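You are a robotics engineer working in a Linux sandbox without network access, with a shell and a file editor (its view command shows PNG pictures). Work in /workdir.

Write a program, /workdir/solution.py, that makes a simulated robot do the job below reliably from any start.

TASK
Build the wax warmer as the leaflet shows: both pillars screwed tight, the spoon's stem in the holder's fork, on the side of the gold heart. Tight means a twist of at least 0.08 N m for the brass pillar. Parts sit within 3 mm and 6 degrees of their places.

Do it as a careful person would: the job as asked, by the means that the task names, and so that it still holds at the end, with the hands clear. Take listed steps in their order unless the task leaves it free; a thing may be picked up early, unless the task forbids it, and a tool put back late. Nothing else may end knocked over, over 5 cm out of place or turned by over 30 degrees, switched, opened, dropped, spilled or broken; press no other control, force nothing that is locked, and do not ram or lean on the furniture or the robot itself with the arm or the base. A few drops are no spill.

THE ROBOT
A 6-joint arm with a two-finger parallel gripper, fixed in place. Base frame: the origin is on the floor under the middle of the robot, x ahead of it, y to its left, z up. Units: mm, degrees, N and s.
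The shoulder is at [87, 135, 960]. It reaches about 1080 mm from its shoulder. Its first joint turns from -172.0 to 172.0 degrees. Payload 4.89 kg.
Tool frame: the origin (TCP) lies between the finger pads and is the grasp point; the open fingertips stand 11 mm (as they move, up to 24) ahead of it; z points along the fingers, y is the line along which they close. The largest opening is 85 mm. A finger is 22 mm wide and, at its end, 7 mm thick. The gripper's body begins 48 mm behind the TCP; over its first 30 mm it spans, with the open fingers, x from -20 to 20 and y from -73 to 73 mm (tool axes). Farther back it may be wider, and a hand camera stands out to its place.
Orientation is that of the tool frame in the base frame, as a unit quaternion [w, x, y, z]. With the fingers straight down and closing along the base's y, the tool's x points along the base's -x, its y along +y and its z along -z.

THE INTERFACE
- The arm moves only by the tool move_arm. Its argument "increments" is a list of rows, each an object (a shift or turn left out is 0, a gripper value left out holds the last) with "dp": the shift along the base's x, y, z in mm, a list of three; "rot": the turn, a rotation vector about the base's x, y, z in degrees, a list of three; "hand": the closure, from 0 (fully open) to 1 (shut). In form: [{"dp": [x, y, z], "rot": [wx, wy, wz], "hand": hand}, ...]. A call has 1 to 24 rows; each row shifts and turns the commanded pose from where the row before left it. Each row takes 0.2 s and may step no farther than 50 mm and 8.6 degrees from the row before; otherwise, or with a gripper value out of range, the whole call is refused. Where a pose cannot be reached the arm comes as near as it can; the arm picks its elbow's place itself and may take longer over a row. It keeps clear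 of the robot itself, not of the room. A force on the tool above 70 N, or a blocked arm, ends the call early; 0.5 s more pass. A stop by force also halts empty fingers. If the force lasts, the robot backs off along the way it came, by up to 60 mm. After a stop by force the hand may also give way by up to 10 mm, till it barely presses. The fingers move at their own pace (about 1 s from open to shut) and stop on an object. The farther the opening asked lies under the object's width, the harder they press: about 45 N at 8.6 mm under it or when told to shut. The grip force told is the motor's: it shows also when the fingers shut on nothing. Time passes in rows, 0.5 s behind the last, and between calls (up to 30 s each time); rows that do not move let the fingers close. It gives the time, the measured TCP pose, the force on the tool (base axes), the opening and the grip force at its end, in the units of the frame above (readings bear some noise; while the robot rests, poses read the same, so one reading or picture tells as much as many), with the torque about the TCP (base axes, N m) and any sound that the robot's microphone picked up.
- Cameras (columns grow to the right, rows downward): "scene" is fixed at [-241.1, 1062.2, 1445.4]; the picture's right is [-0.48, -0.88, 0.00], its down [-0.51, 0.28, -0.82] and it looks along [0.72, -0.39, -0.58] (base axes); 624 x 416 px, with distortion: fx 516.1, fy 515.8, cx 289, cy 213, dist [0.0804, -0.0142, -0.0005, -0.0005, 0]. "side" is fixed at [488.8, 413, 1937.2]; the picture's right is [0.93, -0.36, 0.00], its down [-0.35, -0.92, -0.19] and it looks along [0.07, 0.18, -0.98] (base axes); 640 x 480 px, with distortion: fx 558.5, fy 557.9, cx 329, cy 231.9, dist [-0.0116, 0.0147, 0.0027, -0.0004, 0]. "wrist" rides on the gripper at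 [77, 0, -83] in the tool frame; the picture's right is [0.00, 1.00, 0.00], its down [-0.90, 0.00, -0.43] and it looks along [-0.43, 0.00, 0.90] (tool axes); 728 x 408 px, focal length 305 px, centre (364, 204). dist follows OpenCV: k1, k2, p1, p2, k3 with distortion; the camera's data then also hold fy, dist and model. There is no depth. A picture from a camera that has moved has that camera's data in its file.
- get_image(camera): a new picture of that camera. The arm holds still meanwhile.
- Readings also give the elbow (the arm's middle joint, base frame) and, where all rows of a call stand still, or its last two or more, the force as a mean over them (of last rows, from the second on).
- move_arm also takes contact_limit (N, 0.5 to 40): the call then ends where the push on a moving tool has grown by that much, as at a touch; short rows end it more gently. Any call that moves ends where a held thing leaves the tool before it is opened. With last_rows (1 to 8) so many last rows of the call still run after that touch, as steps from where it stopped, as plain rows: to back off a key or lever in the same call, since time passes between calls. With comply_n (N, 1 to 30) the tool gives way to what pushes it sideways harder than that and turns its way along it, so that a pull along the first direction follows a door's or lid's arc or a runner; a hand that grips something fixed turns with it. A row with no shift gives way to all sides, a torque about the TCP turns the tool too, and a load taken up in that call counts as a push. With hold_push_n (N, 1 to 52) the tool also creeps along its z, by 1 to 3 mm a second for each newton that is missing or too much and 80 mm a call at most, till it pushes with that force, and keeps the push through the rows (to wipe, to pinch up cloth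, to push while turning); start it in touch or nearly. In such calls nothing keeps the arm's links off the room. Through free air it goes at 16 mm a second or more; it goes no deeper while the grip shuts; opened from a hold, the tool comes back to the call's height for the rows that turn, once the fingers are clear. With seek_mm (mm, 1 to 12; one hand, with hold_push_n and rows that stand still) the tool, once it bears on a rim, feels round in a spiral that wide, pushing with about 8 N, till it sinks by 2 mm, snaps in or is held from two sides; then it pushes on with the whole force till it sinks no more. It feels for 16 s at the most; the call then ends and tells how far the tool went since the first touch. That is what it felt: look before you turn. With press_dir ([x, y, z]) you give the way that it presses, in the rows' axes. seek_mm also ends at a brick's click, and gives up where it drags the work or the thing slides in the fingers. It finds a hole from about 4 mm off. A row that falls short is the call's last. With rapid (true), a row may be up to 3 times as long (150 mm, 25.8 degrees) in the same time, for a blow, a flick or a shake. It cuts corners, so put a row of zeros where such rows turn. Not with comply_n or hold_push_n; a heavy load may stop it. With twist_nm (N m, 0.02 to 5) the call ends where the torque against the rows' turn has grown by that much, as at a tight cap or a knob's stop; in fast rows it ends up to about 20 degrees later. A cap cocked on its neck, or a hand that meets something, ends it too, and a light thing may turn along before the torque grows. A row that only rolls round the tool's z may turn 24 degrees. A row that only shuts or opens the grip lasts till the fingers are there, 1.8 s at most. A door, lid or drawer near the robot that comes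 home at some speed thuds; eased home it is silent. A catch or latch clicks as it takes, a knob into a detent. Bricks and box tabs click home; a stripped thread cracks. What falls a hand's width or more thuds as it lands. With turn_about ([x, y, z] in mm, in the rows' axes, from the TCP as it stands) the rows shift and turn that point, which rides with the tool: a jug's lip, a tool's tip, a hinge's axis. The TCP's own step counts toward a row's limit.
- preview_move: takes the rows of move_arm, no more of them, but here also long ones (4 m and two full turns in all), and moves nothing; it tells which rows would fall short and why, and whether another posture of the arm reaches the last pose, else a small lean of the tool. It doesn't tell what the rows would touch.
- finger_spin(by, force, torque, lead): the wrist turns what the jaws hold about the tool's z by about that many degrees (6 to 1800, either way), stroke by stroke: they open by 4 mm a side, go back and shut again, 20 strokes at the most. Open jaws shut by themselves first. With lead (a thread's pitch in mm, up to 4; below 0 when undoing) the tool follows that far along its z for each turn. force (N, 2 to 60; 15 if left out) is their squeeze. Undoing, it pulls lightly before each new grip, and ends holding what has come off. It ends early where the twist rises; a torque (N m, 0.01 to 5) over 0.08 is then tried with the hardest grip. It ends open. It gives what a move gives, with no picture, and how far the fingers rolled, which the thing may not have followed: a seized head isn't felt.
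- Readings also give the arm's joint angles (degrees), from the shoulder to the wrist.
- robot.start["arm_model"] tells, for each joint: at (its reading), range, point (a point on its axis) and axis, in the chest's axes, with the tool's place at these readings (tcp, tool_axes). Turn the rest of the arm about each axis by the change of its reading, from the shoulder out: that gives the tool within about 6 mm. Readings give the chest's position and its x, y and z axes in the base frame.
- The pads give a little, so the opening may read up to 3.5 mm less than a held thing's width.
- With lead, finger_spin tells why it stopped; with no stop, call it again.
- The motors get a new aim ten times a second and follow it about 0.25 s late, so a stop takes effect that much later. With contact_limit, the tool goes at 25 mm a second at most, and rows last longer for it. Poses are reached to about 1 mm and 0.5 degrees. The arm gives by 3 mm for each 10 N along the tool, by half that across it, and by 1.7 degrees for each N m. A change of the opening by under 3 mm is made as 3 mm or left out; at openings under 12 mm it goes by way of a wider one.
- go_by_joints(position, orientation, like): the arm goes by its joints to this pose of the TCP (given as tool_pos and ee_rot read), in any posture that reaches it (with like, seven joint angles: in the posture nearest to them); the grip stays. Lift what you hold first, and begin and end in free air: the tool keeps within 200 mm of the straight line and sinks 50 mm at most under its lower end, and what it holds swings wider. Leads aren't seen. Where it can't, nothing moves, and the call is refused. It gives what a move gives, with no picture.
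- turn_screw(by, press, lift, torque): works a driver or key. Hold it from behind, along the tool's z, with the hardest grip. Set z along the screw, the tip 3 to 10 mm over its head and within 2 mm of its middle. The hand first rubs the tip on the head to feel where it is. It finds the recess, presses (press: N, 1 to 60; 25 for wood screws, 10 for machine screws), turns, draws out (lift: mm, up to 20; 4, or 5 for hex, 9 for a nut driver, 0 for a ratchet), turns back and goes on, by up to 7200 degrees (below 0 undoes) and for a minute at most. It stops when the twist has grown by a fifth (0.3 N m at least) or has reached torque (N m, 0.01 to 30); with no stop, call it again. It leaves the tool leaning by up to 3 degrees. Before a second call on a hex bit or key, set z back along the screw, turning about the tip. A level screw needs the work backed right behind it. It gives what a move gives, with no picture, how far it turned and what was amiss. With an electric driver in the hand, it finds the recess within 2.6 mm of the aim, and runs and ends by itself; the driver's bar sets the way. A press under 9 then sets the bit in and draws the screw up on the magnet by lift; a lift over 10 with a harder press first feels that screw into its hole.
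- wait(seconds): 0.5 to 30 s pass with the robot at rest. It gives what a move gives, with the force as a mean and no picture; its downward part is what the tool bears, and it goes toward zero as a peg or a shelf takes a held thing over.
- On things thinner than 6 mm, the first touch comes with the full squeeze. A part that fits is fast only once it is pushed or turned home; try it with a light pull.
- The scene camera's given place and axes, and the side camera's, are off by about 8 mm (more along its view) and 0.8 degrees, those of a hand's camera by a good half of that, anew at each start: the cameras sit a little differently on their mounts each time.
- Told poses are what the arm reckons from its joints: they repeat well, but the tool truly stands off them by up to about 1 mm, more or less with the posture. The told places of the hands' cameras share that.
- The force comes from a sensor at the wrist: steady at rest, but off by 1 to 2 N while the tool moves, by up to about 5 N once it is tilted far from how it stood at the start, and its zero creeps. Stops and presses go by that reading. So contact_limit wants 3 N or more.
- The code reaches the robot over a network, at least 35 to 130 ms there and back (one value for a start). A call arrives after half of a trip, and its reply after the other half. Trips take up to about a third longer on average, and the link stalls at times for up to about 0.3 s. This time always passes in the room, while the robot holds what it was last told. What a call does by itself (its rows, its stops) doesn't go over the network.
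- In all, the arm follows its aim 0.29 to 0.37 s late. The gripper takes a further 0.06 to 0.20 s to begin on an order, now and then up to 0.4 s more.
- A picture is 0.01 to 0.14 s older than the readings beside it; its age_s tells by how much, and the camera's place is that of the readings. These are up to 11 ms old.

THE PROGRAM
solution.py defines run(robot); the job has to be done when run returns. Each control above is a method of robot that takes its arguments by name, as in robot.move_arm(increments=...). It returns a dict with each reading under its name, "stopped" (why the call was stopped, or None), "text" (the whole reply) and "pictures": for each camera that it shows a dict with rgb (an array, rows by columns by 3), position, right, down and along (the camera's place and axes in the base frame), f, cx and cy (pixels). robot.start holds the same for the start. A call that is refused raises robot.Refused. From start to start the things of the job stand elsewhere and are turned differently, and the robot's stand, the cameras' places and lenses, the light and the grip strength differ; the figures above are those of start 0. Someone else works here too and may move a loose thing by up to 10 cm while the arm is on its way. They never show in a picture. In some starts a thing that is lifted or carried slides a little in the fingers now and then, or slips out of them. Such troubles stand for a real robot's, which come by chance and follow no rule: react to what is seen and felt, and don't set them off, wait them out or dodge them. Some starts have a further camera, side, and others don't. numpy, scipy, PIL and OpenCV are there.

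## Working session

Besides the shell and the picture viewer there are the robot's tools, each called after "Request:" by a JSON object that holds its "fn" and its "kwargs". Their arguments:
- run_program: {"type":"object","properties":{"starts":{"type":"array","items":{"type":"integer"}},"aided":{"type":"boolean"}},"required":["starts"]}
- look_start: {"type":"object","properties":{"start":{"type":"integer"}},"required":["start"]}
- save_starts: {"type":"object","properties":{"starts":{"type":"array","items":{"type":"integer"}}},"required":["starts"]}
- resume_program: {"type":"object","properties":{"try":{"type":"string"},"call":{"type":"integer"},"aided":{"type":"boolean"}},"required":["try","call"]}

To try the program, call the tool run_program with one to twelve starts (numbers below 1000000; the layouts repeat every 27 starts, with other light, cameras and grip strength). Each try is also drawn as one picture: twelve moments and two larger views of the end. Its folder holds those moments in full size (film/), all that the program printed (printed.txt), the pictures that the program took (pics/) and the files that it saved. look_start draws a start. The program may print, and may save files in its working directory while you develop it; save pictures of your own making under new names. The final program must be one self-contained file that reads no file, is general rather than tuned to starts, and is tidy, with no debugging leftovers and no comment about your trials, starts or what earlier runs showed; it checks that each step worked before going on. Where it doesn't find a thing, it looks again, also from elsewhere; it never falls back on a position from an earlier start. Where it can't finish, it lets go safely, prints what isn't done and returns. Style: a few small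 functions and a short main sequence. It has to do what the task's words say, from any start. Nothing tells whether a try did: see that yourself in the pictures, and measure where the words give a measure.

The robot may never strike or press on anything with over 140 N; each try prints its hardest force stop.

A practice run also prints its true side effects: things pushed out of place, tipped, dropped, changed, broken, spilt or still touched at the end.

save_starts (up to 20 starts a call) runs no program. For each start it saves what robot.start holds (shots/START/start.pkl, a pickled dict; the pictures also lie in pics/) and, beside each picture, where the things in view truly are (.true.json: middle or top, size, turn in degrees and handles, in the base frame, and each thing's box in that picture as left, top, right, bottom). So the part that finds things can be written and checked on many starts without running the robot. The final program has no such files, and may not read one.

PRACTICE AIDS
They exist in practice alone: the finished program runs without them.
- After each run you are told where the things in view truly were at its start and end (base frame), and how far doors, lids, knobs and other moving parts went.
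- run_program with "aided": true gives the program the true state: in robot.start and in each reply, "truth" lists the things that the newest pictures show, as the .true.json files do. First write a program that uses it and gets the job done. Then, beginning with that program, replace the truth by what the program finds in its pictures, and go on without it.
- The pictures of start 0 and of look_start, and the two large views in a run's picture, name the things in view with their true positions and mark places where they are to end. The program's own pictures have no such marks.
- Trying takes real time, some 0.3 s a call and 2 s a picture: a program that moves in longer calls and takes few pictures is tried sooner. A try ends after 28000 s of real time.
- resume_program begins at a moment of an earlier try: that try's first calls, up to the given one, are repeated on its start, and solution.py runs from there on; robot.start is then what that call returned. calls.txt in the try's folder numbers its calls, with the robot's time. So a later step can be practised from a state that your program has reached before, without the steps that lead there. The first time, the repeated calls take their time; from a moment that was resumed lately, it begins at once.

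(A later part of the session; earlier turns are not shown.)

```bash
cd /workdir; cat src/e_job.py; cat src/x_dev.py
```

```text
# ---------------------------------------------------------------- looking about

ATTEMPTS = 12  # rounds of looking and acting, for each part
Thing = namedtuple("Thing", "part lies")
EVERYWHERE, NEARBY = grid((-480, 520), (-330, 200)), grid((-140, 140), (-140, 140))


def pieces_of(things):
    return [piece for part, lies in things for piece in moved(lies, part.pieces)]


def tidied(part, lies):
    """The pose with a round part's x axis pointing down, or away from the robot where the part stands upright."""
    return frame(spot(lies), lies[:3, 2], spot(lies) * [1, 1, 0] / 4000 - Z) if part.round else lies


def apart(part, lies, goal):
    """How far the part is from the goal, in mm and in degrees."""
    swing = angle(lies[:3, 2], goal[:3, 2]) if part.round else norm(turn_of(lies @ inv(goal)))
    return np.array([norm(spot(lies, part.middle) - spot(goal, part.middle)), swing])


class Workplace:
    """Knows where the base and the parts are, and moves the hand among them."""

    def __init__(self, robot, missing):
        self.robot, self.arm, self.mount = robot, Arm(robot), pose()
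        self.missing, self.built, self.loose, self.held = list(missing), [], [], None
        scene = View(robot.start["pictures"]["scene"]).camera
        middle = spot(scene) + scene[:3, 2] * (BASE_HEIGHT - scene[2, 3]) / scene[2, 2]
        self.set_base(frame(middle, Z, np.cross(middle, Z)))

    def set_base(self, base):
        base = frame(spot(base), Z, base[:3, 0])
        self.built = [Thing(part, base @ inv(self.base) @ lies) for part, lies in self.built]
        self.base, self.site = base, base @ turn(Z, 180 * (base[:3, 1] @ spot(base) < 0))
        self.remap()

    def remap(self, *more):
        fixed = moved(self.site, STANDS + BACKDROP + BASE.pieces)
        self.room = Room(self.arm.kin, self.site, fixed + pieces_of([*self.built, *self.loose, *more]))

    def travel(self, goal, opening=None):
        """Takes the hand, and what it holds, to the goal, over whatever stands in the way."""
        bulk = np.concatenate([hand(self.arm.opening), *pieces_of([self.held] if self.held else [])])
        path = self.arm.route(goal)
        lifts = maximum_filter1d(self.room.sunk(self.room.body(path, bulk)[0], 12) + 12, 3).clip(0)
        path = [raised(tool, lift) for tool, lift in zip(path, lifts)]
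        up, down = path[:1] * 2 * int(lifts[0] > 0), [path[-1], goal] * int(lifts[-1] > 0)
        self.arm.go(*up, *path[1:], *down, opening=opening, step=20 if self.held else 45)

    def picture(self):
        self.arm.settle()
        return View(self.robot.get_image(camera="wrist")["pictures"]["wrist"], self.mount,
                    moved(self.arm.tool, fingers(self.arm.opening)), 1 if spot(self.mount).any() else 7)

    def look(self, target, distance, yaw=0, pitch=25):
        """A picture of the target from about this far; with no yaw, from the robot's side."""
        tools = np.array([
            pose(target, turn_of(self.site)) @ turn(Z, 180 + yaw * share) @ turn(X, 188 - pitch - flatter)
            @ pose(-distance * farther * Z) @ turn(X, -8) @ inv(CAMERA)
            for flatter, farther, share in product((0, -10, 8, 16, 24, 32), (1, 1.25, 1.5), (1, 0.7, 0.4))])
        points, reached = self.room.body(tools, hand(OPEN))
        free = reached & (self.room.sunk(points, 12) < -12)
        if not free.any():
            raise Trouble("there is no room to look from")
        self.travel(tools[np.argmax(free)], OPEN)
        return self.picture()

    def overview(self, yaw=0):
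        return [self.look(spot(self.site, [x, -abs(yaw), BOARD]), 380, yaw) for x in (-230, 0, 230)]

    def spot_base(self, near):
        """The base's rough pose. Two pictures must agree on it, which rules out its prints on the leaflet."""
        views = [self.look(spot(near, side * X), 400) for side in (-90, 90)]
        for guess in islice(sightings(views, BASE, pose(), near, EVERYWHERE), 5):
            (first, support), (second, more) = (best_fit([view], BASE, guess) for view in views)
            say('base first', support, more, spot(first), turn_of(first), apart(BASE, first, second))  #dev
            if min(support, more) > LIKELY and all(apart(BASE, first, second) < [30, 12]):
                return first if support > more else second
        raise Trouble("the base is not there")

    def calibrate(self):
        """Finds the base's exact pose and how the camera sits on the hand, from pictures all round the base."""
        ways = (100, 25), (45, 48), (0, 17), (-45, 48), (-100, 25)
        views = self.overview() + [self.look(spot(self.base), 200, *way) for way in ways]
        told = views[0].camera @ inv(self.mount)
        base, support = fit([view.cover(pieces_of(self.built)) for view in views], BASE, self.base,
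                            reaches=(12, 10, 8, 6, 4, 3, 2, 2, 2), calibrate=True)
        if support < LIKELY:
            raise Trouble("the pictures of the base do not agree")
        self.mount = inv(told) @ views[0].camera
        self.set_base(base)
        say('base', support, spot(base), turn_of(base), 'mount', spot(self.mount), turn_of(self.mount), err(BASE, base))  #dev

    def find_base(self):
        for near in [self.site @ pose([x, y, 0]) for x in (0, 250, -250) for y in (-80, -220)]:
            with suppress(Trouble):
                self.set_base(self.spot_base(near))
                return self.calibrate()
        raise Trouble("the base is nowhere to be seen")

    def sight_base(self, views, *things):
        """Corrects the base's pose from these pictures, if it shows round the things and what is built."""
        views = [view.cover(pieces_of([*self.built, *things]), 2) for view in views]
        base, support = fit(views, BASE, self.base, (0.3, 0.1), (5, 3, 2, 2))
        say('  base now', support, rel(self.base, base), err(BASE, base))  #dev
        if support > FAINT:
            self.set_base(base)

    def survey(self, yaw):
        """Notes the likeliest place of each part that is still missing, on the desk or fallen on the warmer."""
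        views = [view.cover(pieces_of(self.built), 1) for view in self.overview(yaw)]
        support = fit(views, BASE, self.base, (0.3, 0.1), (3, 2))[1]  #dev
        say('  base in survey', support)  #dev
        if fit(views, BASE, self.base, (0.3, 0.1), (3, 2))[1] < FAINT:
            self.find_base()
        floors = [(raised(self.site, z), places) for z, places in ((BOARD, EVERYWHERE), (20, NEARBY), (55, NEARBY))]
        self.loose = []
        for part in sorted(self.missing, key=[SPOON, HOLDER, LIGHT, PILLAR].index):
            taken = moved(self.site, BACKDROP) + pieces_of(self.loose)
            lies, support = search([view.cover(taken, 1) for view in views], part, *floors)
            say('  survey', part.name, support, err(part, lies))  #dev
            if support > FAINT:
                self.loose.append(Thing(part, lies))
        self.remap()

    def inspect(self, part, guess, attempt):
        """The part's pose, from close pictures of where it is thought to be; None if it isn't there."""
        self.remap(Thing(part, guess))
        views = [self.look(spot(guess, part.middle), 195, yaw, 33) for yaw in (-70, 15 * (attempt % 3 - 1), 70)]
        lies, support = best_fit(views, part, guess)
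        if support > part.enough and norm(spot(lies) - spot(self.base)) < 90:
            self.sight_base(views, Thing(part, lies))
        say('  inspect', part.name, support, err(part, lies), rel(self.base, lies))  #dev
        return tidied(part, lies) if support > part.enough else None

    def find(self, part, guess, attempt):
        """The pose of the part: at the guess, or else wherever one of its kind lies. Attempts vary the view."""
        if guess is not None and (lies := self.inspect(part, guess, attempt)) is not None:
            return lies
        self.survey((0, 40, -40)[attempt % 3])
        alike = [thing for thing in self.loose if thing.part is part]
        for thing in sorted(alike, key=lambda thing: norm(spot(thing.lies) - spot(self.base)), reverse=attempt % 3 == 2):
            if (lies := self.inspect(*thing, attempt)) is not None:
                self.loose = [other for other in self.loose if other is not thing]
                return lies
        raise Trouble("it is nowhere to be seen")


# ---------------------------------------------------------------- handling the parts

class Job(Workplace):
    def spare(self, part):
        """A pose in which the part lies on a free patch of the desk, in front of the board."""
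        patches = np.array([self.site @ pose([x, -175, DESK]) for x in (0, -140, 140, -280, 280)])
        free = self.room.sunk(apply(patches, grid((-70, 70), (-60, 60)).reshape(-1, 3) + Z), 12) < 0
        lies = turn(Z, -90 * part.round) @ part.rests[0]
        return patches[np.argmax(free)] @ pose(-spot(lies, part.middle) * [1, 1, 0]) @ lies

    def take(self, part, lies, plan):
        self.travel(backed(lies @ plan.grasp), plan.opening)
        now, support = fit([self.picture()], part, lies, (0.3, 0.3), (4, 3, 2, 2))
        say('  last look', support, rel(lies, now))  #dev
        if support < NOTHING or apart(part, now, lies)[0] > 3:
            raise Trouble("it has moved")
        tool = now @ plan.grasp
        if not self.arm.move(tool, step=4, contact_limit=6) and norm(spot(self.arm.tool) - spot(tool)) > 2.5:
            raise Trouble("something is in the fingers' way")
        self.arm.grip(plan.grip.shut)
        say('  gripped', rel(tool, self.arm.tool), brief(self.arm.reply))  #dev
        if abs(self.arm.opening - plan.grip.width + 1) > 3.5:
            raise Trouble("the fingers did not close on it as they should")
        self.held = Thing(part, inv(plan.grasp))
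        self.remap()
        self.arm.go(backed(tool), step=10)

    def sight_held(self, view):
        """Sees how the part sits in the fingers, where it may have slid or swung."""
        part, lies = self.held
        best = fit([view], part, self.arm.tool @ lies, (1, 2))
        if best[1] < SURE:
            pads = pose((fingertip(self.arm.opening) - 5) * Z)
            slid = max((fit([view], part, self.arm.tool @ pads @ turn(Y, swing) @ turn(X, roll) @ inv(pads) @ lies, (2, 6))
                        for swing in range(-100, 101, 10) for roll in range(-60, 61, 30)), key=lambda found: found[1])
            best = slid if slid[1] > best[1] + 0.08 else best
        say('  in hand', best[1], rel(lies, inv(self.arm.tool) @ best[0]), 'prior', err(part, self.arm.tool @ lies), 'fit', err(part, best[0]))  #dev
        if best[1] < FAINT:
            raise Trouble("it does not show in the fingers")
        self.held = Thing(part, inv(self.arm.tool) @ best[0])
        self.sight_base([view], Thing(part, best[0]))

    def line_up(self, goal):
        """Hovers with the held part squarely over the goal, and gives the tool's pose for the goal."""
        place, height = inv(self.base) @ goal, self.held.part.entry + 14
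        for _ in range(3):
            self.travel(raised(goal @ inv(self.held.lies), height))
            self.sight_held(self.picture())
            goal = self.base @ place
            tool = goal @ inv(self.held.lies)
            if all(apart(self.held.part, self.arm.tool @ self.held.lies, raised(goal, height)) < [6, 5]):
                self.arm.go(raised(tool, height - 6), step=3, contact_limit=6)
                return tool
            if self.room.ease(raised(tool, 3)[None], hand(self.arm.opening))[0] == -np.inf:
                break
        raise Trouble("it has slid too far in the fingers")

    def seat(self, tool):
        """Lowers the held part into its seat; where it bears on a rim, lets it give way, and then feels round."""
        self.arm.move(raised(tool, -5), step=1, contact_limit=4)
        say('  lowered', rel(tool, self.arm.tool, True), brief(self.arm.reply))  #dev
        self.arm.press(comply_n=2)
        say('  pressed', rel(tool, self.arm.tool, True), brief(self.arm.reply))  #dev
        if self.arm.tool[2, 3] > tool[2, 3] + 2:
            self.arm.press(seek_mm=4)
            say('  sought', rel(tool, self.arm.tool, True), brief(self.arm.reply))  #dev
        self.let_go()

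    def lay_down(self, goal):
        """Lays the held part on the desk, as nearly in this pose as the hand allows, and gives its pose there."""
        part, lies = self.held
        level = goal @ inv(lies)
        yaws, pitches = np.transpose(list(product(range(-135, 181, 45), range(-90, 91, 6))))
        tools = pose(spot(level)) @ turn(Z, yaws) @ pose(-spot(level)) @ level @ turn(Y, pitches)
        tools[:, 2, 3] += self.site[2, 3] + DESK - apply(tools @ lies, part.corners)[..., 2].min(1)
        worth = self.room.ease(tools, hand(self.arm.opening)) - abs(pitches) / 2 - abs(yaws) / 15
        if worth.max() == -np.inf:
            raise Trouble("there is no room to lay it down")
        tool = tools[np.argmax(worth)]
        self.travel(raised(tool, 60))
        self.arm.move(raised(tool, -6), step=3, contact_limit=4)
        say('  laid down', yaws[np.argmax(worth)], pitches[np.argmax(worth)], rel(tool, self.arm.tool, True), brief(self.arm.reply))  #dev
        self.let_go()
        return tool @ lies

    def let_go(self):
        self.arm.grip(min(self.arm.opening + RELEASE, OPEN))
        self.held = None
        self.arm.move(backed(self.arm.aim), step=15)

    def free_hand(self):
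        """After a mishap: sets down what the hand still holds, and draws back."""
        self.arm.settle(1.5)
        if self.held and self.arm.opening > 2:
            with suppress(Trouble):
                self.lay_down(self.spare(self.held.part))
                return
            self.arm.settle(1.5)
            if self.arm.opening > 2:
                self.arm.move(raised(self.arm.aim, self.site[2, 3] + DESK - self.arm.aim[2, 3]), step=3, contact_limit=4)
        self.let_go()

    def bring(self, part, lies, goal, tried):
        """Puts the part at the goal or, if that is awkward, where it is easier to take. Gives where it should be now."""
        self.remap()
        plan, spare = self.room.plan(part, lies, goal, tried), self.spare(part)
        detour = Plan()
        if plan.worth < 15 and norm(spot(lies) - spot(spare)) > 40:
            detour = self.room.plan(part, lies, spare, tried)
        best = max(plan, detour, key=lambda plan: plan.worth)
        if best.grasp is None:
            raise Trouble("there is no room for the hand")
        say('  plan', [plan.worth, detour.worth], 'tilt', angle((lies @ best.grasp)[:3, 2], -Z), angle((best.goal @ best.grasp)[:3, 2], -Z), 'open', best.opening, 'grasp', spot(best.grasp), 'tool x', best.grasp[:3, 0])  #dev
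        tried.append(best.grasp)
        self.remap(Thing(part, lies))
        self.take(part, lies, best)
        meddle(self, best)  #dev
        if best is detour:
            return self.lay_down(detour.goal)
        self.seat(self.line_up(plan.goal))
        return goal

    def tighten(self, pillar):
        """Screws down the pillar that stands on its stud, in this pose, till the twist rises."""
        tool = pose(spot(pillar, 66 * Z), turn_of(self.site)) @ frame([0, 0, 0], -Z, -Y)
        self.travel(raised(tool, 40), 34)
        self.arm.settle()
        self.arm.go(tool, step=4, contact_limit=5)
        for _ in range(3):
            self.arm.note(self.robot.finger_spin(by=1800, force=20, torque=0.25, lead=PITCH))
            say('  spun', rel(tool, self.arm.tool, True), brief(self.arm.reply))  #dev
            if "twist" in (self.arm.reply["stopped"] or ""):
                self.arm.go(raised(self.arm.aim, 45), step=15)
                return
        raise Trouble("it does not get tight")

    def install(self, part, place):
        """Works on the part till the pictures show it in its place, and a pillar is tight."""
        guess, tried, tight = None, [], part is not PILLAR
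        for attempt in range(ATTEMPTS):
            say(part.name, attempt)  #dev
            try:
                lies = self.find(part, guess, attempt)
                guess = goal = self.base @ pose(place)
                start = raised(goal, THREAD * (part is PILLAR))
                if tight and all(apart(part, lies, goal) < [2.5, 4.5]):
                    self.built.append(Thing(part, goal))
                    self.missing.remove(part)
                    self.remap()
                    return
                if part is PILLAR and all(apart(part, lies, start) < [9, 12]):
                    self.tighten(start)
                    tight = True
                else:
                    tight = part is not PILLAR
                    guess = self.bring(part, lies, start, tried)
            except (Trouble, self.robot.Refused) as trouble:
                print(f"The {part.name}: {trouble}.")
                self.free_hand()
        raise Trouble(f"the {part.name} will not go into its place")


STEPS = [(LIGHT, [0, 0, -5]), (PILLAR, [50, 0, 0]), (PILLAR, [-50, 0, 0]), (HOLDER, [0, 0, 55]), (SPOON, [0, 0, 61.7])]


def run(robot):
    robot = spy(robot)  #dev
    job = Job(robot, [part for part, _ in STEPS])
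    try:
        job.find_base()
        for part, place in STEPS:
            job.install(part, place)
        print("The wax warmer is built.")
    except (Trouble, robot.Refused) as trouble:
        print(f"Not done: {', '.join(part.name for part in job.missing)} ({trouble}).")
    with suppress(Trouble, robot.Refused):
        job.travel(raised(job.arm.aim, 80))
    summary()  #dev
import pickle, sys
np.set_printoptions(precision=2,suppress=True,linewidth=250)
DEV={'n':0,'truth':{},'job':None,'calls':0}
def say(*a):
    _print(f"[{DEV['calls']}/p{DEV['n']}]",*[('%.2f'%x if isinstance(x,float) else np.array(x) if isinstance(x,list) else x) for x in a],file=open('log.txt','a'),flush=True)
def brief(o):
    return ' | '.join(l for l in o['text'].split('\n') if not l.startswith(('chest','elbow','joints allow','ee_rot','joint angles','tool_pos','mean force','wrist_torque','time')))[:330].replace('the force on the tool changed by as much as was asked; the commanded pose now lies on the row\'s line, as far along as the tool got','CONTACT')
def rel(A,B,world=False):
    D=inv(A)@B
    if world: return 'd%s r%s'%((spot(B)-spot(A)).round(1),turn_of(B@inv(A)).round(1))
    return 'd%s r%s'%(spot(D).round(1),turn_of(D).round(1))
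def err(part,T):
    if T is None: return 'none'
    c=[t for t in DEV['truth'].values() if part.name in t['name'] and (part is not SPOON or 'holder' not in t['name'])]
    if not c: return 'at%s'%spot(T,part.middle).round(0)
    t=min(c,key=lambda t:norm(spot(T,part.middle)-t['centre'])+1e-3*(DEV['n']-t['n'])+5*(t['n']!=DEV['n']))
    return 'e%s tilt %.0f/%.0f'%((spot(T,part.middle)-t['centre']).round(1),angle(T[:3,2],Z),t['tilt'])
class spy:
    def __init__(s,r): s.r=r; s.start=r.start; s.Refused=r.Refused
    def __getattr__(s,name):
        def f(**k):
            o=getattr(s.r,name)(**k); DEV['calls']+=1
            if name=='get_image':
                DEV['n']+=1
                for t in o.get('truth',[]): t['n']=DEV['n']; DEV['truth'][t['name'],tuple(t['centre'])]=t
                j=sys._getframe(1).f_locals.get('self')
                if j is not None:
                    d=dict(o,tool=j.arm.tool,opening=j.arm.opening,mount=j.mount,base=j.base,site=j.site,held=j.held and (j.held.part.name,j.held.lies),
                       built=[(p.name,T) for p,T in j.built],loose=[(p.name,T) for p,T in j.loose],who=[sys._getframe(i).f_code.co_name for i in (2,3)])
                    pickle.dump(d,open(f"p{DEV['n']}.pkl",'wb'))
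            elif name=='finger_spin': pass
            elif any(k.startswith(('sound','heard')) for k in o): say('   SOUND',brief(o))
            return o
        return f
_print=print
def print(*a): say('!!',*a); _print(*[str(x)[:110] for x in a])
def summary(): _print('calls',DEV['calls'],'pics',DEV['n'])

DROPS={}
def meddle(job,plan):
    part=job.held.part
    if DROPS.get(part.name,0)<=0: return
    DROPS[part.name]-=1; rng=np.random.default_rng(int(job.arm.reply['time']*100)); go=job.arm.go
    def cut(*goals,**k):
        n=max(1,int(len(goals)*rng.uniform(.1,1.05))); say('  DROP',part.name,n,len(goals),spot(inv(job.base)@goals[min(n,len(goals))-1]@job.held.lies).round())
        rows=[];last=job.arm.aim
        for i,g in enumerate(goals[:n+1]):
            c=int(np.ceil(max(norm(spot(g)-spot(last))/20,norm(turn_of(g@inv(last)))/8.3,1)))
            rows+=[dict(dp=((spot(g)-spot(last))/c).tolist(),rot=(turn_of(g@inv(last))/c).tolist(),**({'hand':float(max(0,1-(job.arm.opening+8)/85))} if i>=n-1 else {}))]*c; last=g
        for f in range(0,len(rows),24): job.arm.note(job.robot.move_arm(increments=rows[f:f+24]))
        job.held=None; raise Trouble('dropped on purpose')
    job.arm.go=cut
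    try: job.travel(raised(plan.goal@plan.grasp,part.entry+14))
    finally: job.arm.go=go
```

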